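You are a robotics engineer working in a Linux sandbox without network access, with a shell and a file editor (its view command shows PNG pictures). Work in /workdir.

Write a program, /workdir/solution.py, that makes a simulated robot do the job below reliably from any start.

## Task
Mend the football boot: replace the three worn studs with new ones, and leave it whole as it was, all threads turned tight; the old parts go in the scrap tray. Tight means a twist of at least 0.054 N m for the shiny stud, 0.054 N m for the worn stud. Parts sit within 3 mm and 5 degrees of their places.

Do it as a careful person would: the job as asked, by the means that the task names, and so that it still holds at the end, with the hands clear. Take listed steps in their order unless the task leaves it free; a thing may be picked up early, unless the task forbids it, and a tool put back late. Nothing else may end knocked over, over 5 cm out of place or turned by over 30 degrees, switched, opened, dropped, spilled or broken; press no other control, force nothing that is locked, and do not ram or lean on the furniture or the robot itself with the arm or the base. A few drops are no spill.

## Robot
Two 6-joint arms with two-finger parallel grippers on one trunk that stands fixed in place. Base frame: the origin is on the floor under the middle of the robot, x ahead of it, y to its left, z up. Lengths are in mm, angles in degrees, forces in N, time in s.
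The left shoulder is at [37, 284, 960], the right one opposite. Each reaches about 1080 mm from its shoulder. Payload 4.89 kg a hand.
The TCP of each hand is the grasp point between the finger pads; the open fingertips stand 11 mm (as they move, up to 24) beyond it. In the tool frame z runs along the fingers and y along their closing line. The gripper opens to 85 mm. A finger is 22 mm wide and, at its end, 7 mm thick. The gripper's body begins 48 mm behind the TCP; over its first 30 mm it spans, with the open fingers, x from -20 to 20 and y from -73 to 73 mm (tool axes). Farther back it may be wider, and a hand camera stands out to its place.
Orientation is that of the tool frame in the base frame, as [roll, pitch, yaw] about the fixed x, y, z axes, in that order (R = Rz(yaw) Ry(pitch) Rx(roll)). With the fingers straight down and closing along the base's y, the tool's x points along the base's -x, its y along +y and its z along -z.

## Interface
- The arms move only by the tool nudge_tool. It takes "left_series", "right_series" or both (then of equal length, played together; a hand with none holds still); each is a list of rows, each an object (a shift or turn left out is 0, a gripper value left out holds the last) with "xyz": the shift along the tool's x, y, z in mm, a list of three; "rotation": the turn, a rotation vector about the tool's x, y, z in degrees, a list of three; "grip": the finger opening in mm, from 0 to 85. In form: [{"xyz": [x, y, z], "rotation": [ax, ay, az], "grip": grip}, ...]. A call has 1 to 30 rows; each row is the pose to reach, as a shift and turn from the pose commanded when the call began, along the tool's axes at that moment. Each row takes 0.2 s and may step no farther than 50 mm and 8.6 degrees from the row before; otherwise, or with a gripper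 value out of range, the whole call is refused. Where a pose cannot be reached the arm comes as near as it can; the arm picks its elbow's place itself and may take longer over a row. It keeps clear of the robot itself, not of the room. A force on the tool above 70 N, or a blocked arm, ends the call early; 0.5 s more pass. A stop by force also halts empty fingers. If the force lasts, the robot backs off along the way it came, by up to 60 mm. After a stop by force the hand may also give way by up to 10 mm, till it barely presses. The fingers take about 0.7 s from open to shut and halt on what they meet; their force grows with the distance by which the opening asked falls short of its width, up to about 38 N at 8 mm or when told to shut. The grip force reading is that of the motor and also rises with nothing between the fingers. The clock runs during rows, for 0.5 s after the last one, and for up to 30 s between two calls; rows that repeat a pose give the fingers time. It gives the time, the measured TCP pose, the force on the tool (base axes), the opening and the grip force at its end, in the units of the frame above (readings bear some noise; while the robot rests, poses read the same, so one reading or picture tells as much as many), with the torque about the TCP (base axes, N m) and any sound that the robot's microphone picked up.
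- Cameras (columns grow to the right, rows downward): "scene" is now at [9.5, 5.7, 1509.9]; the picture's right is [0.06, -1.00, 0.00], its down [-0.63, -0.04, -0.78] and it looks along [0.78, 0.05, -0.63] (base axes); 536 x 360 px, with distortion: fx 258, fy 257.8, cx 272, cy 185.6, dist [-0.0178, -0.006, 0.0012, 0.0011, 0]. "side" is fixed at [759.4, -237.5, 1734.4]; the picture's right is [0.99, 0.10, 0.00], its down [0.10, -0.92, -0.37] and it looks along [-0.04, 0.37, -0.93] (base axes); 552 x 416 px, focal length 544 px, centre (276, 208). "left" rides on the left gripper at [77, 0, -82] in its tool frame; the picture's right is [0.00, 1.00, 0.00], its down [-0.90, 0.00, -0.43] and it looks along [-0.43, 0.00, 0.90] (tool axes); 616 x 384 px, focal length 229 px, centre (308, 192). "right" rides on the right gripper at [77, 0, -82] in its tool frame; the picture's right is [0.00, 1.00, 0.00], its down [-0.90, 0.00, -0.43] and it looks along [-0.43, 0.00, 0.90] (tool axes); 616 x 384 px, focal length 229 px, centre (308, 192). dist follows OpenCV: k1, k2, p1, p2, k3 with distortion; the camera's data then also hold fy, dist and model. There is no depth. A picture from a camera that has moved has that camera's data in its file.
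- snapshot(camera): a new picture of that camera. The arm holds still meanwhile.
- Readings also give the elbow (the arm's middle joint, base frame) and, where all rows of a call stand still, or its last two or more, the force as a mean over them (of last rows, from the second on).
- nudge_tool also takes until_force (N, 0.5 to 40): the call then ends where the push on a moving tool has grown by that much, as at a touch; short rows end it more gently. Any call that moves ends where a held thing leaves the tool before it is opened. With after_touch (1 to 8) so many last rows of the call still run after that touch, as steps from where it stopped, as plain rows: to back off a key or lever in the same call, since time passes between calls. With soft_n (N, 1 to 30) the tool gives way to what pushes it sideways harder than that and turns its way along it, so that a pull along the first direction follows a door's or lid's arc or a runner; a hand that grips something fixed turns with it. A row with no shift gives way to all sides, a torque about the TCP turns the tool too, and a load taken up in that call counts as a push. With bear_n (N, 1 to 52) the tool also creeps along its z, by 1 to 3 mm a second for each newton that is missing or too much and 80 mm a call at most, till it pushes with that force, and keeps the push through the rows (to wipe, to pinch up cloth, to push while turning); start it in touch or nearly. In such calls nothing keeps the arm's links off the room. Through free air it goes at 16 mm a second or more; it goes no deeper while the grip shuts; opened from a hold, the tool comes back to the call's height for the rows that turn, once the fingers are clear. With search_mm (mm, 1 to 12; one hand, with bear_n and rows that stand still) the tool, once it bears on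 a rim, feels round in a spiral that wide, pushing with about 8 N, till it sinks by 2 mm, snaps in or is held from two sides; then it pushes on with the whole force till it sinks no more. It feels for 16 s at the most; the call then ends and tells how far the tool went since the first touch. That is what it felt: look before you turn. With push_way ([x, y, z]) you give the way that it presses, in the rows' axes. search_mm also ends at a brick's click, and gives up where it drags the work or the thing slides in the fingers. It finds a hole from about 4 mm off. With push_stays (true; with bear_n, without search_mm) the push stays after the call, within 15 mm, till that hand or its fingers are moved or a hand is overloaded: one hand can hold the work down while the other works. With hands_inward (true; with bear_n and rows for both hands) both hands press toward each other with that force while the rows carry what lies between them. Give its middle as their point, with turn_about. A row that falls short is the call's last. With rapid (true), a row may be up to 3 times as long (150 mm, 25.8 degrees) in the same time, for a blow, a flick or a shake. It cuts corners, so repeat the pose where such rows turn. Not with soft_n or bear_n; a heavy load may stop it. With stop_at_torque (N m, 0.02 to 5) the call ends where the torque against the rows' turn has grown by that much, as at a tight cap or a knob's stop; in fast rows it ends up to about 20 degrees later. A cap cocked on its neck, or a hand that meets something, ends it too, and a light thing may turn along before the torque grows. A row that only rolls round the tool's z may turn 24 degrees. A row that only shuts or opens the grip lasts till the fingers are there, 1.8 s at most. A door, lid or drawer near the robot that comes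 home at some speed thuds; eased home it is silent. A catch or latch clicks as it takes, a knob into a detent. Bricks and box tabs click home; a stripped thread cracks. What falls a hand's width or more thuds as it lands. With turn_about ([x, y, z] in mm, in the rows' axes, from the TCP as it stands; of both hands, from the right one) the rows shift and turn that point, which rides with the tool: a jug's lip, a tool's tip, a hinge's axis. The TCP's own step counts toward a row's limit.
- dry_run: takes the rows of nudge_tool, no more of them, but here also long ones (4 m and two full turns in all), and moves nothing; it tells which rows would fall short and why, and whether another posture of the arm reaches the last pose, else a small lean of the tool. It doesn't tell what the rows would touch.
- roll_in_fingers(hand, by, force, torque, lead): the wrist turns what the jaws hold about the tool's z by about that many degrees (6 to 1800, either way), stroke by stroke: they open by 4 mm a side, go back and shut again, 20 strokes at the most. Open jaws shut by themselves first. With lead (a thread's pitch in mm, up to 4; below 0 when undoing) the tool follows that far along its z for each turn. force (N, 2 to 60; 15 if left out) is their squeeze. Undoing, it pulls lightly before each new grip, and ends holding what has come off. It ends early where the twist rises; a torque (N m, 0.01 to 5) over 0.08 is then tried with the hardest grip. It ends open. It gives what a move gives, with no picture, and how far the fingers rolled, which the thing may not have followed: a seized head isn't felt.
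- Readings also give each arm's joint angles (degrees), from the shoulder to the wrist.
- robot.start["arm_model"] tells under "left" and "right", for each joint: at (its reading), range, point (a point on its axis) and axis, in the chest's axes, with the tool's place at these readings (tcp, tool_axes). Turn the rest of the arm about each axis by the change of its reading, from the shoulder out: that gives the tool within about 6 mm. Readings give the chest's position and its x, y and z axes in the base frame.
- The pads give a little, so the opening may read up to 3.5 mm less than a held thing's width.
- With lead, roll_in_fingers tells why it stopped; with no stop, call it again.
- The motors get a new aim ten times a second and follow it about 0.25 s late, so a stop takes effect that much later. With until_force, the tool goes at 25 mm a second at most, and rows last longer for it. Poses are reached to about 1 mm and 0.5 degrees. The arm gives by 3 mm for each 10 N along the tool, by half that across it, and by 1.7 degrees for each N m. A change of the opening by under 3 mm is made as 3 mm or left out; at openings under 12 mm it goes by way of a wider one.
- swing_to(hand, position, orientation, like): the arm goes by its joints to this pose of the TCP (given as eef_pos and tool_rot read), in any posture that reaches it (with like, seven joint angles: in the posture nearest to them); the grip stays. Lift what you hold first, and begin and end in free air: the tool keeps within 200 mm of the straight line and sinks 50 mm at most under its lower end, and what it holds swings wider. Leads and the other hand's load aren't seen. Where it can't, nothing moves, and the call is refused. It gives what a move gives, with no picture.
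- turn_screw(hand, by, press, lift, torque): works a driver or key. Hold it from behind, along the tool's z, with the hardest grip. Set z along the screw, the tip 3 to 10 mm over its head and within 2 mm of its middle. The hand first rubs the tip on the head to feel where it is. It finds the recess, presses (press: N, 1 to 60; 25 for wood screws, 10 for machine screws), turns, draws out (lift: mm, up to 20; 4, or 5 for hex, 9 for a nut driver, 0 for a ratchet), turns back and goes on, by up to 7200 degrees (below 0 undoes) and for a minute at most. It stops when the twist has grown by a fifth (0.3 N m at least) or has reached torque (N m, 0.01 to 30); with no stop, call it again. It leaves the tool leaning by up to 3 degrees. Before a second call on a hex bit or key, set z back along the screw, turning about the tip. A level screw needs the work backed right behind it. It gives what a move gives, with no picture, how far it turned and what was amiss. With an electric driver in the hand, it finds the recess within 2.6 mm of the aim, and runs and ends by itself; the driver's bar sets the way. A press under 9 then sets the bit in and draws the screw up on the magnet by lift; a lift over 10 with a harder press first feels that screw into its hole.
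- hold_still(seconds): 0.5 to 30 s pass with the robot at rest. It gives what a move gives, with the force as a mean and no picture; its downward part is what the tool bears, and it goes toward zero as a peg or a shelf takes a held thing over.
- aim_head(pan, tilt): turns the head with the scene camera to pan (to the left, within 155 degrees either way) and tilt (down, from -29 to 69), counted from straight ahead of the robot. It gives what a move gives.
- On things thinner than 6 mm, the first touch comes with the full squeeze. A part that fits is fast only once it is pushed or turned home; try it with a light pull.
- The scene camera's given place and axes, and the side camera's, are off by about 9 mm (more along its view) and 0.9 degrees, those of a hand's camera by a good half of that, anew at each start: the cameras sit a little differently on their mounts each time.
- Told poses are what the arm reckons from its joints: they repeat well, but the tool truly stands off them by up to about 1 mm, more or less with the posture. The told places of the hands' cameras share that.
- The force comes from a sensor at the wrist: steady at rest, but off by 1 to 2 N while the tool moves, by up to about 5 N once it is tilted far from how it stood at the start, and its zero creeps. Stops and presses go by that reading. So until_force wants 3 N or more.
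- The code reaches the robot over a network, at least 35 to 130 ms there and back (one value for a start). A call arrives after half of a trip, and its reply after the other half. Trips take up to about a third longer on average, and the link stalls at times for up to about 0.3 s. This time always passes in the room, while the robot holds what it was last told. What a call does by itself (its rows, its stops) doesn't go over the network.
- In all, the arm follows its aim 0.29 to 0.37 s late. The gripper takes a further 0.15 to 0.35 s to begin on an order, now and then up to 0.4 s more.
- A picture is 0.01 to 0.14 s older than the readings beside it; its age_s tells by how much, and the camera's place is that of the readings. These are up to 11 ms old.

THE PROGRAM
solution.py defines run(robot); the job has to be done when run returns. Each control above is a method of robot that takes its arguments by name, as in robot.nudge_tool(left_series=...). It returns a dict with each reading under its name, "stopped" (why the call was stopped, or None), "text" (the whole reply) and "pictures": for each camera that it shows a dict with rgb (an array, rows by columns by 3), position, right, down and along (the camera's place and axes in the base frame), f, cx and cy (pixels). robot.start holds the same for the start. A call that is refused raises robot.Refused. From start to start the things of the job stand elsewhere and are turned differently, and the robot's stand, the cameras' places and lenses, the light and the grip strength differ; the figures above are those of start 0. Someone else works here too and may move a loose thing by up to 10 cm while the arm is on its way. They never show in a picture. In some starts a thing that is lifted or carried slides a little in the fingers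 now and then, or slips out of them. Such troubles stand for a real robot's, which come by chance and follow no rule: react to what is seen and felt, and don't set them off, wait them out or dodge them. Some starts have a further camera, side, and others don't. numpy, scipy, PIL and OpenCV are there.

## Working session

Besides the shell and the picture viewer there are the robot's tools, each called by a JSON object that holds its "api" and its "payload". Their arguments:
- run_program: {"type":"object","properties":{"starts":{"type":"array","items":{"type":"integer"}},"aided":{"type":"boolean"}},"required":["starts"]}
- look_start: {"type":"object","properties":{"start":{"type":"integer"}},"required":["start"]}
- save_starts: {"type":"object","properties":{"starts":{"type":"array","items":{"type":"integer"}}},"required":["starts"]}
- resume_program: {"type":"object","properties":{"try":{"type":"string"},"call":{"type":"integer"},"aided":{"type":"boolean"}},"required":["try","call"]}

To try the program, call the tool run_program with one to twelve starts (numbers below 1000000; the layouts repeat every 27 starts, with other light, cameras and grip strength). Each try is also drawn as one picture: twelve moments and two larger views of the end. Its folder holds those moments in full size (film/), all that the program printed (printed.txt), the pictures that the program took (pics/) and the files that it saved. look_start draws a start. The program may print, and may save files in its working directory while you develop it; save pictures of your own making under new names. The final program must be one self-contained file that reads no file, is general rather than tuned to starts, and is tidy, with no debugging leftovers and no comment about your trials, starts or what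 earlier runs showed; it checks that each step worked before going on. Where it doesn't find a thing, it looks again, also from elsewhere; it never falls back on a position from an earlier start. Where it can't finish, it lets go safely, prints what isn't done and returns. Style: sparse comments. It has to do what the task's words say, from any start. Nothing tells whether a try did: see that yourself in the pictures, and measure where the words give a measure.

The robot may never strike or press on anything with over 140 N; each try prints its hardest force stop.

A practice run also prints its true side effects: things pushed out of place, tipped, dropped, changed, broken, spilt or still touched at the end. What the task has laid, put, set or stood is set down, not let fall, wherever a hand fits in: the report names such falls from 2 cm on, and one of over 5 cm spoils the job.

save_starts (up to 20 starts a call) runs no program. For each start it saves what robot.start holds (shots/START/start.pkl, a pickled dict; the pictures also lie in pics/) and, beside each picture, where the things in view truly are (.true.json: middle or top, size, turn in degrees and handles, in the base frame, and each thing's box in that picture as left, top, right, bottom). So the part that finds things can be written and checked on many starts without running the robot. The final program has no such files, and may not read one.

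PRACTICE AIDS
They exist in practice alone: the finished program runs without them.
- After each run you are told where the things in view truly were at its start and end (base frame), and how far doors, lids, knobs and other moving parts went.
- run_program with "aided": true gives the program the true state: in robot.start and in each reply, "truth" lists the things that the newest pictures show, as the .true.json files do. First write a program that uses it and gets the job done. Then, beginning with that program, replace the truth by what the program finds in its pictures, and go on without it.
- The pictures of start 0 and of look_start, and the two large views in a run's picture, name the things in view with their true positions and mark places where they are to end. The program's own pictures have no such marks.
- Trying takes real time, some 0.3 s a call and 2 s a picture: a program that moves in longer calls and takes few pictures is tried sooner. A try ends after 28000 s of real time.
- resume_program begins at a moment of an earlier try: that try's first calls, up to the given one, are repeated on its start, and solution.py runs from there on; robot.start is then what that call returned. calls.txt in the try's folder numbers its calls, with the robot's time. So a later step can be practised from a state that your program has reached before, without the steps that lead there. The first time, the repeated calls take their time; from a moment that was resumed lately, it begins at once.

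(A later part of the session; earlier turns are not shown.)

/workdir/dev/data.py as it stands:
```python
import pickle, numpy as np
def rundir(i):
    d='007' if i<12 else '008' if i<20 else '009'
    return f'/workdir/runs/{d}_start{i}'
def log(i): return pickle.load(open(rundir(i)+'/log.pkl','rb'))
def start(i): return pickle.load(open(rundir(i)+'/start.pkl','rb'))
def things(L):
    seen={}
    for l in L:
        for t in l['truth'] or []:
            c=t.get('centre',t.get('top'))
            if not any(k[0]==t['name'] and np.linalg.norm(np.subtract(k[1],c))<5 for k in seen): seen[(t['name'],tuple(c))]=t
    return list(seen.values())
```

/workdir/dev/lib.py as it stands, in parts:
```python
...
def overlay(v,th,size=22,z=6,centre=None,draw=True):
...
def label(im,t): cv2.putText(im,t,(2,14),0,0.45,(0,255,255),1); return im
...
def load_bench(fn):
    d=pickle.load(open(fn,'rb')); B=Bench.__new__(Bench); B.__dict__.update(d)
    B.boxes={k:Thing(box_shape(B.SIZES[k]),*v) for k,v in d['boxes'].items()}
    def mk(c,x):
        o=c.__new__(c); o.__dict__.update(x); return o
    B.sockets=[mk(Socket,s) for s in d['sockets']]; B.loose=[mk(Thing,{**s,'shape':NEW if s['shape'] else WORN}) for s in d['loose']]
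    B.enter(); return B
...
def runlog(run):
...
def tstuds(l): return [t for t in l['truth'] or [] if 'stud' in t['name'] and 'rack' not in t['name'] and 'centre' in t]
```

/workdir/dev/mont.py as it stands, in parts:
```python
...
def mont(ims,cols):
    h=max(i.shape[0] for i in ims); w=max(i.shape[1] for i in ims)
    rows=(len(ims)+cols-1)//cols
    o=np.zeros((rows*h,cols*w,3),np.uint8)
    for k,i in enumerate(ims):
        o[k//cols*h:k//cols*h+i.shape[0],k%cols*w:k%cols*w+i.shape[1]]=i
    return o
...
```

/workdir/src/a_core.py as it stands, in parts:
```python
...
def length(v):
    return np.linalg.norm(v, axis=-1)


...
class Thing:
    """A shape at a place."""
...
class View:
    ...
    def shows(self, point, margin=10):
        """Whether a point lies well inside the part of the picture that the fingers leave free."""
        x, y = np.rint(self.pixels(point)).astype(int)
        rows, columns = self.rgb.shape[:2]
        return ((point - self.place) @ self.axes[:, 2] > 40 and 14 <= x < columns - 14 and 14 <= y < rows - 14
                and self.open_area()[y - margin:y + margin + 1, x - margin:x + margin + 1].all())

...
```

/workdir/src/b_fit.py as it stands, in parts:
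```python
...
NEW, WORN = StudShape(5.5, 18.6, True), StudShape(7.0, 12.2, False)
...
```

```bash
cd /workdir; sed -n 290,560p src/g_job.py; cat dev/hook.py dev/build.py dev/lib.py dev/ed.py
```

```text
        bench.enter()
        arm.play([(arm.p + 3 * UP - back * way, R) for back in np.linspace(0, HOVER, 5)])
        self.check_held()

    def set_down(self, pose, early=11):
        """Lowers the held stud till it touches and lets go; returns it as it lies, or None if something is in the way."""
        arm, (p, R) = self.arm, pose
        self.travel((p + (HOVER + 10) * UP, R))
        touched = arm.touch(p + np.r_[HOVER + 10:6:-3, 6:-10:-1][:, None] * UP, R)
        self.check_held()
        print("set down", touched, "%.1f" % (arm.at[2] - p[2]), arm.at)  #D
        if arm.at[2] > p[2] + early:
            return self.lift(20)
        stud, arm.held = arm.held.carried_by(arm.at, arm.axes), None
        arm.go(arm.p + 0.4 * touched * UP)
        arm.play([(arm.p, arm.R, round(arm.width + 9)), (arm.p, arm.R), (arm.p, arm.R)])
        arm.go(arm.p - HOVER * way_in(R), step=6)
        return stud

    def lay_out(self):
        """Lays the held stud on a free part of the mat, so that it can be taken straight."""
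        bench = self.bench
        for _ in range(3):
            bench.enter()
            pose = self.planner.setting_down(*self.planner.free_places())
            stud = pose and self.set_down(pose)
            if stud:
                stud.score = 1.0
                return bench.loose.append(bench.lying(stud, "table", bench.mat))
            bench.awkward += [np.r_[pose[0][:2], bench.mat]] * 2 if pose else []
        raise Trouble("the mat has no free place")

    def scrap(self):
        """Sets the held stud down in the tray: beside the others, or failing that among them."""
        bench = self.bench
        for attempt in range(3):
            self.look_at_tray()
            spots = self.planner.tray_places()[attempt:]
            if attempt == 2:
                bench.blocks.pop("scrapped", None)
            pose = self.planner.setting_down(spots)
            stud = pose and self.set_down(pose, 18 if attempt == 2 else 11)
            if stud:
                return bench.scrapped.append((stud.at(stud.shape.middle) - self.tray().place) @ self.tray().axes)
            self.look_at_held()
        raise Trouble("the hand does not get into the tray")

    # -- the steps

    def stroke_plan(self, arm, socket):
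        self.bench.enter(socket)
        return Planner(self.bench, arm).strokes(socket)

    def turning_arm(self, socket, to_tray):
        """The arm that turns a stud best, and if so asked can then take it to the tray."""
        choices = []
        for arm in self.arms:
            merit, plan = self.stroke_plan(arm, socket)
            if plan and to_tray and "tray" in self.bench.boxes:
                arm.held = Thing(WORN, np.zeros(3), np.eye(3)).seen_from(*plan[2])
                planner = Planner(self.bench, arm)
                merit -= 0 if planner.setting_down(planner.tray_places()[:3]) else 500
                arm.held = None
            choices += [(merit + 40 * (arm is self.arm), arm)] if plan else []
        if not choices:
            raise Trouble("neither hand gets at a stud in the boot")
        return max(choices, key=lambda choice: choice[0])[1]

    def take_hold(self, socket, sense):
        plan = self.stroke_plan(self.arm, socket)[1]
        if not plan:
            raise Trouble("the hand does not get at a stud in the boot")
        strokes = Strokes(self.arm, socket, plan, sense)
        print("strokes", self.arm.side, socket.place.round(1), "sweep %d lean %.0f" % (plan[0], between(plan[2][1][:, 2], -UP)), "t", self.arm.reply["time"])  #D
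        self.bench.enter()
        self.travel(strokes.pose(HOVER), NARROW - 2)
        strokes.take_hold()
        return strokes

    def carry_off(self, socket):
        """Lifts the free stud in the fingers off its socket."""
        arm = self.arm
        stud = socket.stud()
        stud.place = stud.place + 2.4 * UP
        arm.held, socket.state = stud.seen_from(arm.at, arm.axes), "empty"
        arm.set_grip(0)
        self.lift()

    def take_out(self, socket):
        self.use(self.turning_arm(socket, True))
        self.look_at_socket(socket)
        self.take_hold(socket, 1).undo()
        print("out at %.0f" % socket.turns_in)  #D
        self.carry_off(socket)
        self.scrap()

    def clear_away(self):
        if not self.wanted(WORN):
            return self.search(WORN)
        self.pick_up(self.choose_loose(WORN))
        self.look_at_held(range(-45, 46, 15))
        self.scrap()

    def supply(self, socket):
        """Starts a new stud in a socket, or first lays it where it can be taken straight."""
        stud = self.choose_loose(NEW, socket)
        if self.straight_grasp(stud, self.arm, socket):
            self.look_at_socket(socket)
        grasp = self.straight_grasp(stud, self.arm, socket)
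        self.pick_up(stud, grasp)
        if grasp:
            self.bench.awkward.pop()
            self.start_thread(socket)
        else:
            self.look_at_held(range(-45, 46, 15))
            self.lay_out()

    def hover(self, socket):
        """Brings the held stud upright over a socket; gives the pose in which it touches, and the room to turn."""
        self.bench.enter(socket)
        plan = self.planner.insertion(self.arm.held, socket, 0.5)
        self.bench.enter()
        if not plan:
            raise Trouble("a new stud sits badly in the fingers")
        _, (p, R), sweep = plan
        self.travel((p + HOVER * UP, R))
        return p, R, sweep

    def start_thread(self, socket):
        """Sets the held stud on a socket and turns it till a pull shows that it has taken; feels around if it has not."""
        arm = self.arm
        self.hover(socket)
        if not self.look_at_held():
            raise Trouble("a new stud is not to be seen in the fingers")
        p, R, sweep = self.hover(socket)
        arm.settle(p + HOVER * UP, R)
        unloaded, above = arm.rest()[2], HOVER
        for shift in [0 * UP] + [3.4 * heading(bearing(R[:, 1]) + 90 + side) for side in (0, 180, 60, 240, 120, 300)]:
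            aim = p + shift
            touched = arm.touch(aim + np.r_[above:6:-3, 5:-5.5:-0.8][:, None] * UP, R)
            self.check_held()
            print("insert", shift.round(), touched, (arm.at - aim).round(1), "sweep", sweep, "lean %.0f" % between(R[:, 2], -UP), arm.force)  #D
            if not touched or arm.at[2] > aim[2] + 6.5:
                break
            start, axis, above = arm.at - 0.5 * UP, socket.place + arm.at - p, 9
            path = [(axis + turn(UP, -by) @ (start - axis) - by * PITCH / 360 * UP, turn(UP, -by) @ R) for by in range(0, sweep + 1, 5)]
            if arm.play(path):
                self.check_held()
                break
            if holds_fast(arm, unloaded):
                socket.state, socket.turns_in = "started", sweep
                socket.flat, arm.held = bearing((arm.axes @ arm.held.axes)[:, 0]), None
                arm.set_grip(NARROW)
                return self.lift()
            arm.play([(at + 6 * UP, axes) for at, axes in path[::-1]])
        self.lift()
        raise Trouble("a new stud does not take the thread")

    def drive_home(self, socket):
        self.use(self.turning_arm(socket, False))
        stud = self.stud_in(socket, self.look_at_socket(socket))
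        if not stud:
            socket.state = "empty"
            self.lost_at.append(socket.place.copy())
            raise Trouble("a new stud did not stay in its socket")
        socket.place, socket.flat = np.r_[stud.place[:2], socket.place[2]], bearing(stud.axes[:, 0])
        if self.take_hold(socket, -1).drive_home():
            print("tight at %.0f" % socket.turns_in)  #D
            socket.state, socket.turns_in = "sound", HOME
            self.arm.set_grip(NARROW - 2)
            self.lift()
        else:
            self.carry_off(socket)
            self.start_thread(socket)

    def inspect(self):
        """Sees that each socket holds a shiny stud, and that the worn ones lie in the tray."""
        for socket in (s for s in self.bench.sockets if s.mended):
            if not self.stud_in(socket, self.look_at_socket(socket)):
                raise Trouble("a new stud is not to be seen in its socket")
        self.count_scrapped()
        self.inspected = not self.strays()

    def open_steps(self):
        """What is still to be done, the most pressing first, each as a method and its arguments."""
        if not self.bench:
            return [(self.glance,)]
        if not self.surveyed:
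            return [(self.use, self.nearest_arm(self.bench.boot_frame()[0]))]
        sockets = sorted(self.bench.sockets, key=lambda socket: -socket.place[0])
        steps = [(self.drive_home, s) for s in sockets if s.state == "started"]
        steps += [(self.look_for_lost,)] * bool(self.lost_at) + [(self.clear_away,)] * bool(self.strays())
        steps += [(self.take_out, s) for s in sockets if s.state == "worn"]
        steps += [(self.supply, s) for s in sockets if s.state == "empty"]
        return steps or [(self.inspect,)] * (not self.inspected)

    def free_hand(self):
        """Lets go safely, whatever the hand was doing."""
        arm = self.arm
        arm.rest(0.5)
        arm.sync()
        if arm.held and arm.width > 9:
            try:
                return self.lay_out()
            except (Trouble, self.robot.Refused) as trouble:
                print("Trouble:", trouble)
            if arm.held:
                arm.touch(arm.p - np.arange(3, 400, 3)[:, None] * UP, arm.R)
        if arm.held:
            self.lost_at.append(arm.at.copy())
        arm.held = None
        if arm.width < NARROW - 3:
            arm.set_grip(NARROW)
        if arm.p[2] < self.bench.boss + 60:
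            self.lift()

    def work(self):
        """Takes the steps one by one; one that keeps failing is put off, and in the end given up."""
        setbacks = collections.Counter()
        for _ in range(70):
            step = min(self.open_steps(), key=lambda step: setbacks[step] // 2, default=None)
            if not step or setbacks[step] >= 6:
                return
            self.begin(step)  #D
            try:
                step[0](*step[1:])
            except (Trouble, self.robot.Refused) as trouble:
                print("Trouble:", trouble)
                setbacks[step] += 1
                self.surveyed = False
                if self.arm:
                    self.free_hand()

    def left_to_do(self):
        if not (self.bench and self.bench.sockets):
            return ["the worn studs were not found"]
        words = {"worn": "a worn stud is still in the boot", "empty": "a socket is empty", "started": "a new stud is not tight"}
        return ([words[s.state] for s in self.bench.sockets if s.state in words]
                + ["a worn stud is not in the tray"] * self.strays())


def run(robot):
    job = Job(robot)
    job.work()
    for arm in job.arms if job.bench else ():
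        try:
            job.park(arm)
        except (Trouble, robot.Refused) as trouble:
            print("Trouble:", trouble)
    left = job.left_to_do()
    print("Not done: " + "; ".join(left) if left else "The boot is mended.")


# ================= development hooks
import pickle, time, traceback, sys, io
np.set_printoptions(precision=2, suppress=True, linewidth=200, legacy="1.25")
class Spy:
    def __init__(s, robot): s.r=robot; s.start=robot.start; s.Refused=robot.Refused; s.last=robot.start; s.n=0; s.log=[]; s.truth=robot.start.get('truth')
    def __getattr__(s, name):
        f=getattr(s.r,name)
        def g(**k):
            s.n+=1
            if s.last['time']>CAP: raise Cap()
            o=f(**k)
            if name=='snapshot':
                c=k['camera']; s.truth=o.get('truth')
                s.log.append(dict(n=s.n,cam=c,pic={a:b for a,b in o['pictures'][c].items() if a!='rgb'},truth=s.truth,state={a:b for a,b in s.last.items() if a not in('pictures','truth','arm_model')}))
            else:
                s.last=o
                extra=[l for l in o['text'].split('\n') if any(w in l.lower() for w in('sound','heard','thud','crack','click','short'))]
                if extra: print('   [%d]'%s.n,' | '.join(extra)[:200])
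            return o
        return g
class Pick(pickle.Pickler):
    def persistent_id(s,o):
        if isinstance(o,Spy): return 'robot'
        if o is NEW: return 'NEW'
        if o is WORN: return 'WORN'
        if isinstance(o,type) and o.__name__ in globals() and globals()[o.__name__] is o: return 'class '+o.__name__
def unpick(fn,robot):
    u=pickle.Unpickler(open(fn,'rb')); u.persistent_load=lambda k: robot if k=='robot' else globals()[k.split()[-1]]
    return u.load()
def true_studs(job):
    return [t for t in job.robot.truth or [] if 'stud' in t['name'] and 'rack' not in t['name'] and 'centre' in t]
class Cap(Exception): pass
def _begin(job,step):
    print('== [%d] t=%s'%(job.robot.n,job.robot.last['time']),step[0].__name__,*[s.place[:2].round() for s in step[1:] if isinstance(s,Socket)],flush=True)
    if job.bench and SAVE:
        try:
            j=copy.copy(job); j.bench=copy.copy(job.bench); j.bench.blocks={k:v for k,v in job.bench.blocks.items() if 'clutter' in k}
            j.arms=[copy.copy(a) for a in job.arms]; j.arm=j.arms[job.arms.index(job.arm)] if job.arm else None
            for a in j.arms: a.overview=[]; a.reply=None
            f=io.BytesIO(); Pick(f).dump(j)
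            import zlib; open('state_%d.z'%job.robot.n,'wb').write(zlib.compress(f.getvalue(),1))
        except Exception as e: print('nosave',e)
Job.begin=_begin
_held=Job.look_at_held
def _look_at_held(job,*a):
    r=_held(job,*a); arm=job.arm
    for t in true_studs(job):
        if length(np.array(t['centre'])-arm.at)<45:
            h=arm.held; print('      true centre err (tool)',(h.at([0,0,7 if h.shape is NEW else 3.7])-(np.array(t['centre'])-arm.at)@arm.axes).round(1),'tilt',t['tilt'],'mine %.0f'%between((arm.axes@h.axes)[:,2],UP))
    return r
Job.look_at_held=_look_at_held
_choose=Job.choose_loose
def _choose_loose(job,shape,socket=None):
    s=_choose(job,shape,socket); T=true_studs(job)
    if T:
        t=min(T,key=lambda t:length(s.middle-t['centre'])); print('      true err',(s.at([0,0,7 if shape is NEW else 3.7])-t['centre']).round(1),'tilt',t['tilt'])
    return s
Job.choose_loose=_choose_loose
_inspect=Job.inspect
def _insp(job):
    _inspect(job)
    if OLD and job.inspected:
        for s in job.bench.sockets:
            if not s.mended:
                try:
                    job.use(job.turning_arm(s,False)); job.look_at_socket(s); st=job.take_hold(s,-1); st.grip(); print('OLD',s.place.round(),st.tighten(),s.turns_in); job.arm.set_grip(26); job.lift()
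                except Trouble as t: print('old',t); job.free_hand()
Job.inspect=_insp
_run=run
def run(robot):
    robot=Spy(robot); t0=time.time()
    try:
        if RESUME:
            import zlib; open('/tmp/_state','wb').write(zlib.decompress(open(RESUME,'rb').read())); job=unpick('/tmp/_state',robot)
            for a in job.arms: a.read(robot.start)
            job.bench.enter(); job.work(); print(job.left_to_do())
        else: _run(robot)
    except Exception: traceback.print_exc(file=sys.stdout)
    print('wall %.0f cpu %.0f sim %s'%(time.time()-t0,time.process_time(),robot.last['time']))
    pickle.dump(robot.log,open('log.pkl','wb'))
import sys,glob
src=''.join(open(f).read() for f in sorted(glob.glob('/workdir/src/*.py')))
if sys.argv[1]=='final':
    src=''.join(l for l in src.splitlines(True) if not l.rstrip().endswith('#D'))
else:
    src+='\nSAVE=True\nCAP=2700\nOLD=True\nRESUME=%r\n'%(sys.argv[2] if len(sys.argv)>2 else None)+open('/workdir/dev/hook.py').read()
compile(src,'solution.py','exec')
open('/workdir/solution.py','w').write(src); print(len(src.splitlines()),'lines')
import sys, glob, pickle, time
sys.path.insert(0,'/workdir/dev')
import data
from mont import mont
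for _f in sorted(glob.glob('/workdir/src/*.py')): exec(compile(open(_f).read(),_f,'exec'))
np.set_printoptions(precision=2,suppress=True,linewidth=170)
class FakeRobot:
    def __init__(s,st): s.start=st
def logged_views(L,st,side='right',arm=None):
    arm=arm or Arm(FakeRobot(st),side); out=[]
    for l in L:
        if l['cam']!=side: continue
        arm.read(l['state']); v=View(l['pic'],arm); v.truth=l['truth']; v.tag=l['tag']; out.append(v)
    return arm,out
def load(i,cal=True):
    L=data.log(i); st=data.start(i); arm,V=logged_views(L,st)
    if cal:
        arm.lens=pickle.load(open('/workdir/dev/lens.pkl','rb'))[i]
        for v in V: v.aim(arm.lens)
    return arm,V,data.things(L),st
def bench(i):
    arm,V,T,st=load(i)
    b=np.array([t for t in T if t['name']=='football boot'][0]['centre']); b[2]=870
    B=Bench(b+[20,-15,0]); B.find_sockets(V); B.find_plate(V)
    if B.find_box(V,'rack'): B.mat=B.boxes['rack'].place[2]
    B.find_box(V,'tray'); B.find_clutter(V); B.enter()
    return arm,V,T,B,st
def overlay(v,th,size=22,z=6,centre=None,draw=True):
    c=v.pixels(th.at(th.shape.middle) if centre is None else centre); x0,y0=np.rint(c).astype(int)-size
    M=np.array([[z,0,-x0*z+(z-1)/2],[0,z,-y0*z+(z-1)/2]],float)
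    im=cv2.warpAffine(np.ascontiguousarray(v.rgb[:,:,::-1]),M,(2*size*z,)*2,flags=cv2.INTER_CUBIC)
    if draw:
        s=th.shape; eye=(v.place-th.place)@th.axes
        a,b=(f@eye>np.sum(f*s.place,1) for f in (s.left,s.right)); sh=np.where(s.smooth,a^b,a|b)
        if s.hider: sh&=~s.hider(s.place,eye[None].astype(np.float32))[0]
        for p in v.pixels(th.at(s.place[sh])): cv2.circle(im,tuple(np.rint(M@[*p,1]).astype(int)),1,(0,255,0),-1)
    return im
def label(im,t): cv2.putText(im,t,(2,14),0,0.45,(0,255,255),1); return im
def save_bench(B,fn):
    d=dict(B.__dict__); d['boxes']={k:(b.place,b.axes) for k,b in B.boxes.items()}
    d['sockets']=[s.__dict__ for s in B.sockets]; d['loose']=[{**s.__dict__,'shape':s.shape is NEW} for s in B.loose]
    d['blocks']={k:v for k,v in B.blocks.items() if 'clutter' in k}
    pickle.dump(d,open(fn,'wb'))
def load_bench(fn):
    d=pickle.load(open(fn,'rb')); B=Bench.__new__(Bench); B.__dict__.update(d)
    B.boxes={k:Thing(box_shape(B.SIZES[k]),*v) for k,v in d['boxes'].items()}
    def mk(c,x):
        o=c.__new__(c); o.__dict__.update(x); return o
    B.sockets=[mk(Socket,s) for s in d['sockets']]; B.loose=[mk(Thing,{**s,'shape':NEW if s['shape'] else WORN}) for s in d['loose']]
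    B.enter(); return B
import re, os
def runlog(run):
    d='/workdir/runs/'+run; L=pickle.load(open(d+'/log.pkl','rb')); i=int(run.split('start')[1])
    st=data.start(i%27); arms={s:Arm(FakeRobot(st),s) for s in('left','right')}
    for l in open(d+'/printed.txt'):
        m=re.match(r'survey (\w+) \d+ \[(.*?)\]',l)
        if m: arms[m[1]].lens=np.array(m[2].split(),float)
    files=sorted((f for f in glob.glob(d+'/pics/*.png') if not os.path.basename(f).startswith('000')),key=lambda f:int(os.path.basename(f).split('_')[0]))
    if len(files)!=len(L): print('pics',len(files),'log',len(L))
    for l,f in zip(L,files): l['file']=f
    def view(l):
        a=arms[l['cam']]; a.read(l['state']); f=l['file']; assert l['cam'] in f
        v=View({**l['pic'],'rgb':cv2.imread(f)[:,:,::-1].copy()},a); v.truth=l['truth']; v.n=l['n']; return v
    return [l for l in L if 'file' in l],view
def tstuds(l): return [t for t in l['truth'] or [] if 'stud' in t['name'] and 'rack' not in t['name'] and 'centre' in t]
def sub(fn,old,new):
    s=open(fn).read(); assert s.count(old)==1,(fn,old[:60],s.count(old)); open(fn,'w').write(s.replace(old,new))
def span(fn,a,b,new):
    s=open(fn).read(); assert s.count(a)==1,(fn,a,s.count(a)); i=s.index(a); j=s.index(b,i) if b else len(s); open(fn,'w').write(s[:i]+new+s[j:])
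A,B,C,D,P,T,J=('/workdir/src/'+n+'.py' for n in 'a_core b_fit c_calib d_scene e_plan f_turn g_job'.split())
```

```bash
cd /workdir; cut -c1-210 runs/015_start41/printed.txt | grep -v "^   twist\|^   grip" | sed -n 1,170p
```

```text
== [0] t=0.0 glance
== [1] t=0.0 use
survey left 14 [ 1.   2.4  5.2 -0.   0.4  0.3] boss 901.3 mat 740.5 {'plate': array([795.,  67.]), 'rack': array([834., -55.]), 'tray': array([837., 212.])} [('w', 715.6, 44.7), ('w', 830.3, 93.9), ('w', 890.1,
== [32] t=50.0 take_out [890.  37.]
   track 6 1.04 [ 0.2 -0.1] 0.1
strokes left [890.3  37.  901.3] sweep 120 lean 14 t 58.6
   pull 2.0: 3.2
   pull 3.5: 4.6
   pull 2.0: 1.9
   pull 3.5: 4.7
   pull 2.0: 0.7
   pull 3.5: 4.4
   pull 2.0: 2.6
   pull 3.5: 4.1
   pull 2.0: 0.7
   pull 3.5: 0.9
   pull 5.0: 1.6
out at -67
set down True -1.8 [810.2 212.7 778.1]
== [152] t=329.9 take_out [830.  94.]
   track 5 1.03 [-0.2 -0. ] -0.1
strokes left [830.1  93.7 901.3] sweep 340 lean 0 t 339.5
   pull 2.0: 5.3
   pull 2.0: 5.4
   pull 2.0: 0.0
   pull 3.5: 0.2
   pull 5.0: 0.2
out at -245
set down True -1.6 [869.7 214.4 777. ]
== [220] t=480.2 take_out [715.  45.]
   track 4 0.88 [0. 0.] 0.1
strokes left [715.4  44.6 901.3] sweep 336 lean 0 t 489.1
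   pull 2.0: 5.6
   pull 2.0: 5.5
   pull 2.0: 0.4
   pull 3.5: 0.2
   pull 5.0: 0.6
out at -238
set down True -2.0 [838.1 213.1 776.9]
== [288] t=629.2 supply [890.  37.]
   track 3 0.87 [1.2 0.7] 0.2
survey right 12 [ 8.2  4.9 -1.2  0.6 -0.2 -0.2] boss 901.3 mat 740.5 {'plate': array([796.,  67.]), 'rack': array([836., -54.]), 'tray': array([839., 212.])} [('e', 716.4, 44.6), ('e', 831.1, 94.5), ('e', 891.1
   loose new table [761.5 -87.7 749.2] t90 0.71; new table [788.9 -18.1 748.5] t90 0.67; new table [840.4 -20.4 750.8] t110 0.63;
   loose new table [761.1 -87.9 749. ] t90 0.81;
      true err [ 0.5  0.4 -0. ] tilt 90
pick [761.1 -87.9 749. ] merit 13.0 lean 2 open 33 short -0.7 True [ 0.1 -0.4  1.1]
   held 0.77 w24.1 [ 1.5 -6.9 17.5] [-0.42  0.9   0.07] moved [0.5 0.2 0.4] 7
      true centre err (tool) [-0.2 -0.9  1.2] tilt 90 mine 96
set down True 0.1 [680.  176.4 767.2]
== [349] t=763.8 supply [891.  37.]
   loose new table [680.7 173.9 748.8] t90 1.11;
      true err [-0.5  0.8 -0.2] tilt 90
   track 3 0.81 [-1.2 -0.9] -0.0
pick [680.7 173.9 748.8] merit 5.8 lean 52 open 29 short -0.5 True [ 1.4 -0.6  2.4]
   held 1.25 w18.5 [-0.1 -0.1 27.8] [ 0.61  0.02 -0.79] moved [0.7 0.  0.5] 1
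      true centre err (tool) [-0.   0.7  0.6] tilt 1 mine 1
insert [0. 0. 0.] True [-2.3  1.4  4.7] sweep 60 lean 38 [-7.5  5.2  8.1]
   pull 2.0: -4.4
   pull 3.5: -2.7
   pull 5.0: 0.3
insert [ 3. -2.  0.] True [-5.9  3.5  7.4] sweep 60 lean 38 [-0.1  0.7  4.1]
Trouble: a stud slipped out of the fingers
== [391] t=851.3 use
   track 3 0.90 [1.3 1.9] -1.6
survey left 12 [ 1.   2.4  5.2 -0.   0.4  0.3] boss 901.3 mat 740.5 {'plate': array([796.,  69.]), 'rack': array([834., -55.]), 'tray': array([838., 212.])} [('e', 715.9, 48.6), ('e', 832.0, 95.3), ('e', 890.3,
== [416] t=886.4 look_for_lost
   loose new boot [891.3  36.8 911.6] t0 0.82;
== [428] t=905.0 supply [890.  37.]
   loose new boot [891.6  37.4 911.7] t0 0.84;
      true err [ 0.6  0.4 -3.1] tilt 0
pick [891.6  37.4 911.7] merit 6.4 lean 28 open 33 short -2.6 False [ 0.5 -1.   4.2]
Trouble: a stud slipped out of the fingers
== [447] t=951.2 use
   track 3 0.95 [ 1.  -0.4] -0.0
survey left 12 [ 1.   2.4  5.2 -0.   0.4  0.3] boss 901.3 mat 740.5 {'plate': array([797.,  69.]), 'rack': array([834., -55.]), 'tray': array([837., 212.])} [('e', 716.9, 48.3), ('e', 833.0, 94.9), ('e', 891.3,
== [472] t=986.4 look_for_lost
   loose new boot [892.   36.1 912.1] t0 0.92;
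== [484] t=1005.4 supply [833.  95.]
   loose new boot [892.8  36.8 911.7] t0 0.83;
      true err [-0.2  0.8 -3.1] tilt 0
pick [892.8  36.8 911.7] merit 6.4 lean 26 open 33 short -2.7 False [ 0.1 -0.7  4.5]
Trouble: a stud slipped out of the fingers
== [503] t=1051.2 use
   track 3 0.83 [ 0.6 -1.3] -0.4
survey left 12 [ 1.   2.4  5.2 -0.   0.4  0.3] boss 901.3 mat 740.5 {'plate': array([798.,  67.]), 'rack': array([834., -55.]), 'tray': array([837., 212.])} [('e', 717.3, 47.7), ('e', 833.8, 93.5), ('e', 891.7,
== [528] t=1086.4 look_for_lost
   loose new boot [892.6  34.4 911.8] t0 0.88;
== [540] t=1105.0 supply [834.  94.]
   loose new boot [892.9  35.  912.1] t0 0.93;
      true err [-0.1  1.  -2.8] tilt 0
pick [892.9  35.  912.1] merit 6.5 lean 25 open 25 short -2.4 False [-0.2 -1.7  3.4]
Trouble: a stud slipped out of the fingers
== [560] t=1156.2 use
   track 3 0.94 [2.  0.6] 0.7
survey left 12 [ 1.   2.4  5.2 -0.   0.4  0.3] boss 901.3 mat 740.5 {'plate': array([800.,  68.]), 'rack': array([834., -55.]), 'tray': array([838., 213.])} [('e', 719.5, 47.0), ('e', 835.4, 94.2), ('e', 894.0,
== [585] t=1193.6 look_for_lost
   loose new boot [894.9  35.6 911.7] t0 0.90;
== [597] t=1211.0 supply [720.  47.]
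   loose new boot [895.4  35.4 911.9] t0 0.79;
      true err [ 0.4 -0.6 -2.9] tilt 0
pick [895.4  35.4 911.9] merit 7.3 lean 27 open 29 short -2.5 False [-0.1 -1.6  4.6]
Trouble: a stud slipped out of the fingers
== [616] t=1257.3 use
   track 3 0.98 [ 0.5 -1.2] -0.4
survey left 12 [ 1.   2.4  5.2 -0.   0.4  0.3] boss 901.3 mat 740.5 {'plate': array([800.,  67.]), 'rack': array([834., -55.]), 'tray': array([838., 213.])} [('e', 719.9, 46.4), ('e', 836.1, 92.9), ('e', 894.4,
== [641] t=1292.5 look_for_lost
   loose new boot [895.1  34.4 911.8] t0 0.92;
== [653] t=1310.0 supply [720.  46.]
   loose new boot [895.2  33.9 912.2] t0 0.80;
      true err [ 0.2 -0.1 -2.6] tilt 0
pick [895.2  33.9 912.2] merit 7.4 lean 27 open 29 short -2.6 False [ 0.3 -1.3  4.4]
Trouble: a stud slipped out of the fingers
== [672] t=1360.4 use
   track 3 0.91 [ 0.5 -0.3] -0.0
survey left 12 [ 1.   2.4  5.2 -0.   0.4  0.3] boss 901.3 mat 740.5 {'plate': array([801.,  66.]), 'rack': array([834., -55.]), 'tray': array([838., 213.])} [('e', 720.4, 46.2), ('e', 836.6, 92.6), ('e', 894.8,
== [697] t=1398.0 look_for_lost
   loose new boot [895.6  33.6 911.7] t0 0.88;
== [709] t=1415.5 supply [895.  34.]
   loose new table [788.1 -17.9 749. ] t93 0.99; new table [839.7 -20.7 749.7] t111 0.72;
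      true err [-0.  0. -0.] tilt 90
pick [788.1 -17.9 749. ] merit 10.0 lean 13 open 33 short -0.5 True [-0.9 -0.6  1.1]
   held 0.95 w24.4 [ 5.5 -7.1 17.5] [-0.12  0.98  0.17] moved [-0.1  0.5 -0.1] 3
      true centre err (tool) [-0.3  0.1  1.4] tilt 93 mine 95
set down True -0.1 [705.7 -25.7 767.9]
== [731] t=1480.6 supply [895.  34.]
   loose new table [705.2 -29.7 749.1] t90 0.89;
      true err [-1.1 -0.4  0.1] tilt 90
   track 2 1.04 [ 0.1 -0.2] 0.0
pick [705.2 -29.7 749.1] merit 7.4 lean 60 open 25 short -0.5 True [ 0.3 -0.8  2.9]
   held 0.87 w18.5 [-2.1 -0.2 25.6] [-0.5   0.04 -0.87] moved [-0.1 -0.5 -0. ] 2
      true centre err (tool) [0.4 0.  0.3] tilt 0 mine 2
insert [0. 0. 0.] True [-0.8 -0.3 24.9] sweep 80 lean 30 [ 0.2 -0.8  1.4]
Trouble: a new stud does not take the thread
set down True -0.1 [671.9 194.  768.2]
== [771] t=1572.2 use
   track 3 0.96 [-0.2  0.3] 0.0
survey left 12 [ 1.   2.4  5.2 -0.   0.4  0.3] boss 901.3 mat 740.5 {'plate': array([801.,  66.]), 'rack': array([834., -55.]), 'tray': array([838., 214.])} [('e', 720.3, 46.2), ('e', 836.5, 92.6), ('e', 894.8,
== [796] t=1609.2 supply [895.  34.]
   loose new table [678.  198.  748.7] t90 1.09;
      true err [-0.3  0.4 -0.3] tilt 90
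   track 3 0.93 [ 0.5 -0.7] -0.1
pick [678.  198.  748.7] merit 7.6 lean 60 open 29 short -0.2 True [-0.1 -0.4  2.2]
   held 0.85 w18.5 [-2.1 -0.2 26. ] [-0.51  0.04 -0.86] moved [-0.1 -0.7 -0.1] 3
      true centre err (tool) [0.5 0.2 1.3] tilt 0 mine 3
insert [0. 0. 0.] True [-0.3 -0.2 24.5] sweep 80 lean 31 [ 0.2 -1.2  1. ]
Trouble: a new stud does not take the thread
set down True -0.4 [671.  194.  768.1]
== [836] t=1697.7 use
   track 3 0.94 [-0.5  0.4] 0.0
survey left 12 [ 1.   2.4  5.2 -0.   0.4  0.3] boss 901.3 mat 740.5 {'plate': array([801.,  66.]), 'rack': array([835., -55.]), 'tray': array([838., 213.])} [('e', 720.3, 46.3), ('e', 836.6, 92.5), ('e', 894.7,
== [861] t=1734.5 supply [837.  93.]
   loose new table [678.1 198.3 749. ] t90 1.08;
      true err [-0.2  0.7 -0. ] tilt 90
   track 3 0.90 [ 0.  -0.3] 0.0
pick [678.1 198.3 749. ] merit 7.8 lean 60 open 29 short -0.3 True [ 0.6 -0.1  2. ]
   held 0.83 w18.5 [-2.  -0.1 25.8] [-0.5   0.03 -0.87] moved [-0.3 -0.  -0.3] 2
      true centre err (tool) [0.3 0.2 0.3] tilt 0 mine 1
insert [0. 0. 0.] True [0.2 0.3 0.4] sweep 80 lean 30 [ 0.8 -1.1  1.2]
   pull 2.0: 0.9
   pull 3.5: 4.8
== [898] t=1811.4 drive_home [837.  92.]
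   track 3 0.91 [-0.   0.5] -0.0
   stud in: 1.07 True [ 0.5 -0.4 -0.6] flat 3
strokes left [837.1  92.3 901.3] sweep 340 lean 0 t 1818.8
   pull 2.0: 2.6
   pull 3.5: 6.2
tight at 2162
== [960] t=1941.9 supply [720.  46.]
   loose new boot [895.8  32.8 911.6] t0 0.76;
      true err [ 0.8 -1.2 -3.2] tilt 0
```

```bash
cd /workdir; cut -c1-210 runs/015_start40/printed.txt | grep -v "^   twist\|^   grip\|^   pull\|^   track" | sed -n 1,130p
```

```text
== [0] t=0.0 glance
== [1] t=0.0 use
survey left 14 [ -3.   -1.6 -13.4  -0.1  -0.5  -0.1] boss 900.7 mat 739.9 {'plate': array([794.,  67.]), 'rack': array([817., -54.]), 'tray': array([818., 204.])} [('w', 715.8, 44.9), ('w', 830.4, 94.4), ('w', 
== [32] t=52.8 take_out [891.  38.]
strokes left [890.8  37.4 900.7] sweep 120 lean 14 t 62.5
out at -68
set down True -2.7 [788.  204.5 777. ]
== [152] t=338.5 take_out [831.  94.]
strokes left [830.5  94.4 900.7] sweep 340 lean 0 t 348.3
out at -247
set down True -2.4 [850.8 204.8 775.5]
== [219] t=491.4 take_out [716.  45.]
strokes left [716.2  44.7 900.7] sweep 336 lean 0 t 500.3
out at -238
set down True -1.8 [817.9 204.8 776.5]
== [287] t=640.2 supply [891.  37.]
survey right 14 [ 0.8  7.   9.8 -0.2 -0.1 -0.1] boss 900.7 mat 739.9 {'plate': array([794.,  66.]), 'rack': array([817., -55.]), 'tray': array([817., 205.])} [('e', 715.3, 43.1), ('e', 830.3, 93.4), ('e', 890.7
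   loose new table [836.5 -14.6 749.7] t90 0.87; new table [748.1 -18.9 751.5] t73 0.73;
   loose new table [747.8 -19.2 751.9] t71 0.76;
      true err [-0.7 -0.5 -0.4] tilt 69
pick [747.8 -19.2 751.9] merit 11.3 lean 13 open 29 short 0.8 True [0.4 1.2 1.1]
   held 0.88 w19.5 [-4.5  0.7 21.2] [ 0.83 -0.15 -0.54] moved [-0.2 -0.2 -0.1] 4
      true centre err (tool) [-0.   0.5 -0.6] tilt 68 mine 70
set down True 1.8 [700.  179.1 768. ]
== [354] t=784.3 supply [891.  37.]
   loose new table [703.6 177.6 748.3] t95 0.87;
      true err [ 0.4  0.4 -0.7] tilt 90
pick [703.6 177.6 748.3] merit 4.0 lean 52 open 29 short -0.2 True [-0.7 -0.1  1.9]
   held 1.07 w18.5 [-2.2 -0.  27.6] [ 0.68  0.   -0.73] moved [-0.4  0.1 -0.3] 0
      true centre err (tool) [-1.7  0.3  0.9] tilt 5 mine 0
insert [0. 0. 0.] True [-0.7 -0.  -0.5] sweep 60 lean 43 [-0.8 -0.2  1.2]
== [392] t=862.1 drive_home [891.  37.]
   stud in: 0.87 True [-0.6  0.8  0. ] flat -2
strokes left [890.1  37.4 900.7] sweep 120 lean 14 t 869.6
tight at 2162
== [497] t=1118.2 supply [831.  94.]
   loose new table [836.5 -14.5 749.3] t90 1.03;
      true err [-0.6 -0.3  0.3] tilt 90
pick [836.5 -14.5 749.3] merit 7.2 lean 15 open 33 short -0.5 True [ 0.2 -0.5  0.5]
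   held 0.80 w19.5 [ 8.7  0.8 16.6] [-0.95 -0.16  0.27] moved [-0.2 -1.4 -0.1] 4
      true centre err (tool) [0.3 1.  0.7] tilt 90 mine 90
set down True 0.7 [704.9 -40.7 768. ]
== [518] t=1178.6 supply [831.  94.]
   loose new table [709.2 -41.  748. ] t93 0.88; new table [737.5 -71.6 749.5] t113 0.61;
      true err [-1.   0.2 -1. ] tilt 90
pick [709.2 -41.  748. ] merit 6.2 lean 60 open 25 short -0.5 True [0.4 0.1 1.8]
   held 0.71 w18.5 [-4.2 -0.2 28.5] [-0.48  0.05 -0.88] moved [-2.8 -0.3  2.8] 5
      true centre err (tool) [-1.1 -0.3  3.8] tilt 3 mine 5
insert [0. 0. 0.] True [ 0.6 -0.1 -0. ] sweep 80 lean 29 [-0.7 -0.6  1.4]
== [554] t=1251.5 drive_home [830.  94.]
   stud in: 0.95 True [ 0.3  0.2 -0.3] flat 10
strokes left [830.3  94.4 900.7] sweep 340 lean 0 t 1259.0
tight at 2201
== [620] t=1392.2 supply [715.  43.]
   loose
   loose
   loose
   loose
   loose
   loose worn tray [817.9 205.2 755.1] t0 0.88; worn tray [851.1 205.6 755.1] t0 0.85; worn tray [787.4 202.1 753. ] t42 0.66;
   loose worn tray [851.5 205.4 754.8] t0 1.14;
   loose
   loose
Trouble: no new stud is to be seen
== [725] t=1647.7 use
survey left 14 [ -3.   -1.6 -13.4  -0.1  -0.5  -0.1] boss 900.7 mat 739.9 {'plate': array([794.,  67.]), 'rack': array([817., -54.]), 'tray': array([818., 205.])} [('e', 715.0, 43.7), ('s', 830.1, 95.0), ('s', 
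== [754] t=1690.0 supply [715.  44.]
   loose
   loose
   loose
   loose worn tray [787.5 201.5 754.2] t54 0.59;
   loose worn tray [817.9 205.  754.9] t0 0.88; worn tray [851.1 205.5 754.9] t0 0.86; worn tray [787.1 202.1 752.4] t29 0.65;
   loose worn tray [851.4 205.9 753.1] t0 1.13;
   loose
   loose
Trouble: no new stud is to be seen
== [854] t=1928.0 use
survey left 14 [ -3.   -1.6 -13.4  -0.1  -0.5  -0.1] boss 900.7 mat 739.9 {'plate': array([794.,  67.]), 'rack': array([817., -55.]), 'tray': array([818., 205.])} [('e', 715.1, 44.1), ('s', 830.3, 95.1), ('s', 
== [884] t=1980.6 supply [715.  44.]
   loose
   loose
   loose
   loose
   loose worn tray [818.  205.  754.9] t0 0.90; worn tray [851.4 205.5 754.8] t0 0.85; worn tray [787.4 201.9 753.1] t44 0.60;
   loose worn tray [851.6 205.7 754.8] t0 1.09;
   loose
   loose
Trouble: no new stud is to be seen
== [984] t=2212.9 use
survey left 14 [ -3.   -1.6 -13.4  -0.1  -0.5  -0.1] boss 900.7 mat 739.9 {'plate': array([794.,  67.]), 'rack': array([817., -55.]), 'tray': array([818., 205.])} [('e', 715.1, 44.0), ('s', 830.3, 95.1), ('s', 
== [1014] t=2265.7 supply [715.  44.]
   loose
   loose
   loose
   loose
   loose worn tray [818.3 205.  754.7] t0 0.91; worn tray [851.6 205.7 755. ] t0 0.86;
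   loose worn tray [851.6 205.6 754.5] t0 1.09;
   loose
   loose
Trouble: no new stud is to be seen
== [1114] t=2499.5 use
survey left 14 [ -3.   -1.6 -13.4  -0.1  -0.5  -0.1] boss 900.7 mat 739.9 {'plate': array([794.,  67.]), 'rack': array([817., -55.]), 'tray': array([818., 205.])} [('e', 715.2, 43.8), ('s', 830.3, 95.1), ('s', 
== [1144] t=2551.8 supply [715.  44.]
   loose
   loose
   loose
   loose
   loose worn tray [818.1 205.  755. ] t0 0.92; worn tray [851.3 205.6 754.9] t0 0.88; worn tray [787.5 201.8 753.4] t42 0.68;
Traceback (most recent call last):
  File "solution.py", line 1918, in run
    else: _run(robot)
          ~~~~^^^^^^^
  File "solution.py", line 1827, in run
    job.work()
    ~~~~~~~~^^
  File "solution.py", line 1809, in work
    step[0](*step[1:])
    ~~~~~~~^^^^^^^^^^^
  File "solution.py", line 1689, in supply
    stud = self.choose_loose(NEW, socket)
  File "solution.py", line 1895, in _choose_loose
    s=_choose(job,shape,socket); T=true_studs(job)
  File "solution.py", line 1535, in choose_loose
    self.search(shape)
    ~~~~~~~~~~~^^^^^^^
  File "solution.py", line 1493, in search
    self.look_around(place)
    ~~~~~~~~~~~~~~~~^^^^^^^
  File "solution.py", line 1469, in look_around
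    views = [view for x in (-45, 45) for view in self.pictures(place + x * along + 20 * UP, 220, 3)]
```

```bash
cd /workdir/dev; cat > t_40.py <<'EOF'
from lib import *
L,view=runlog('015_start40')
B=load_bench('/workdir/dev/bench13.pkl') if os.path.exists('/workdir/dev/bench13.pkl') else None
print(B, [f for f in os.listdir('.') if 'bench' in f][:3])
ls=[l for l in L if 620<l['n']<660 and l['cam']!='scene']
V=[view(l) for l in ls]
for t in tstuds(ls[0]): print(t['name'],t['centre'],t.get('tilt'))
c=np.array([738.5,-71.8,750.5])
ims=[]
for v in V:
    if v.shows(c):
        th=Thing(NEW,c,np.eye(3)); ims.append(label(overlay(v,th,40,4,centre=c,draw=False),'%d %s %.0f'%(v.n,v.arm.side,length(v.place-c))))
print(len(ims)); cv2.imwrite('/workdir/v/m.png',mont(ims[:12],4))
EOF
cat mont.py; cat t_f.py; OMP_NUM_THREADS=1 python t_40.py
```

```text
import pickle, numpy as np, cv2, sys
def mont(ims,cols):
    h=max(i.shape[0] for i in ims); w=max(i.shape[1] for i in ims)
    rows=(len(ims)+cols-1)//cols
    o=np.zeros((rows*h,cols*w,3),np.uint8)
    for k,i in enumerate(ims):
        o[k//cols*h:k//cols*h+i.shape[0],k%cols*w:k%cols*w+i.shape[1]]=i
    return o
if __name__=='__main__':
  for g in range(3):
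    ims=[]
    for i in range(g*9,g*9+9):
        s=pickle.load(open(f'shots/{i}/start.pkl','rb'))
        im=s['pictures']['scene']['rgb'][:,:,::-1].copy()
        cv2.putText(im,str(i),(5,20),0,0.7,(0,255,0),2)
        ims.append(im)
    cv2.imwrite(f'v/scene{g}.png',mont(ims,3))
# offline: find_loose on the 27 surveys, true and false scores
from lib import *
import io, contextlib
for i in map(int,sys.argv[1:]):
    with contextlib.redirect_stdout(io.StringIO()):
        arm,V,T,st=load(i)
        b=np.array([t for t in T if t['name']=='football boot'][0]['centre']); b[2]=870
        B=Bench(b+[20,-15,0]); B.find_sockets(V); B.find_plate(V); B.find_box(V,'rack'); B.find_box(V,'tray'); B.find_clutter(V); B.enter()
        t0=time.time(); F=B.find_loose(V,B.boxes['rack'].place,135)
    true=[t for t in T if t['name']=='shiny stud' and t['centre'][2]<850]
    o='%2d plate %s '%(i,(B.boxes['plate'].place[:2]-B.boot_frame()[0][:2]).round(0))
    for t in true:
        m=[s for s in F if length(s.at([0,0,7])-t['centre'])<6]
        o+=' | t%d %s'%(t['tilt'],'%s%.2f e%.1f t%.0f'%('' if m[0].shape is NEW else 'WORN ',m[0].score,length(m[0].at([0,0,7])-t['centre']),between(m[0].axes[:,2],UP)) if m else 'MISSED')
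    o+=' false '+str([(s.support,round(s.score,2)) for s in F if all(length(s.at([0,0,7])-t['centre'])>=6 for t in true)])
    print(o,'%.0fs'%(time.time()-t0),flush=True)
    B.loose=[s for s in B.loose if any(length(s.at([0,0,7])-t['centre'])<6 for t in true)]
    save_bench(B,'benches/%d.pkl'%i)
None ['benches']
shiny stud [831.0, 95.0, 909.0] 0
shiny stud [716.0, 86.0, 909.0] 0
shiny stud [831.0, 37.0, 909.0] 0
shiny stud [739.0, -72.0, 751.0] 112
shiny stud [891.0, 38.0, 909.0] 0
shiny stud [891.0, 92.0, 909.0] 0
worn stud [819.0, 205.0, 754.0] 0
worn stud [852.0, 205.0, 754.0] 0
worn stud [787.0, 202.0, 753.0] 40
16
```

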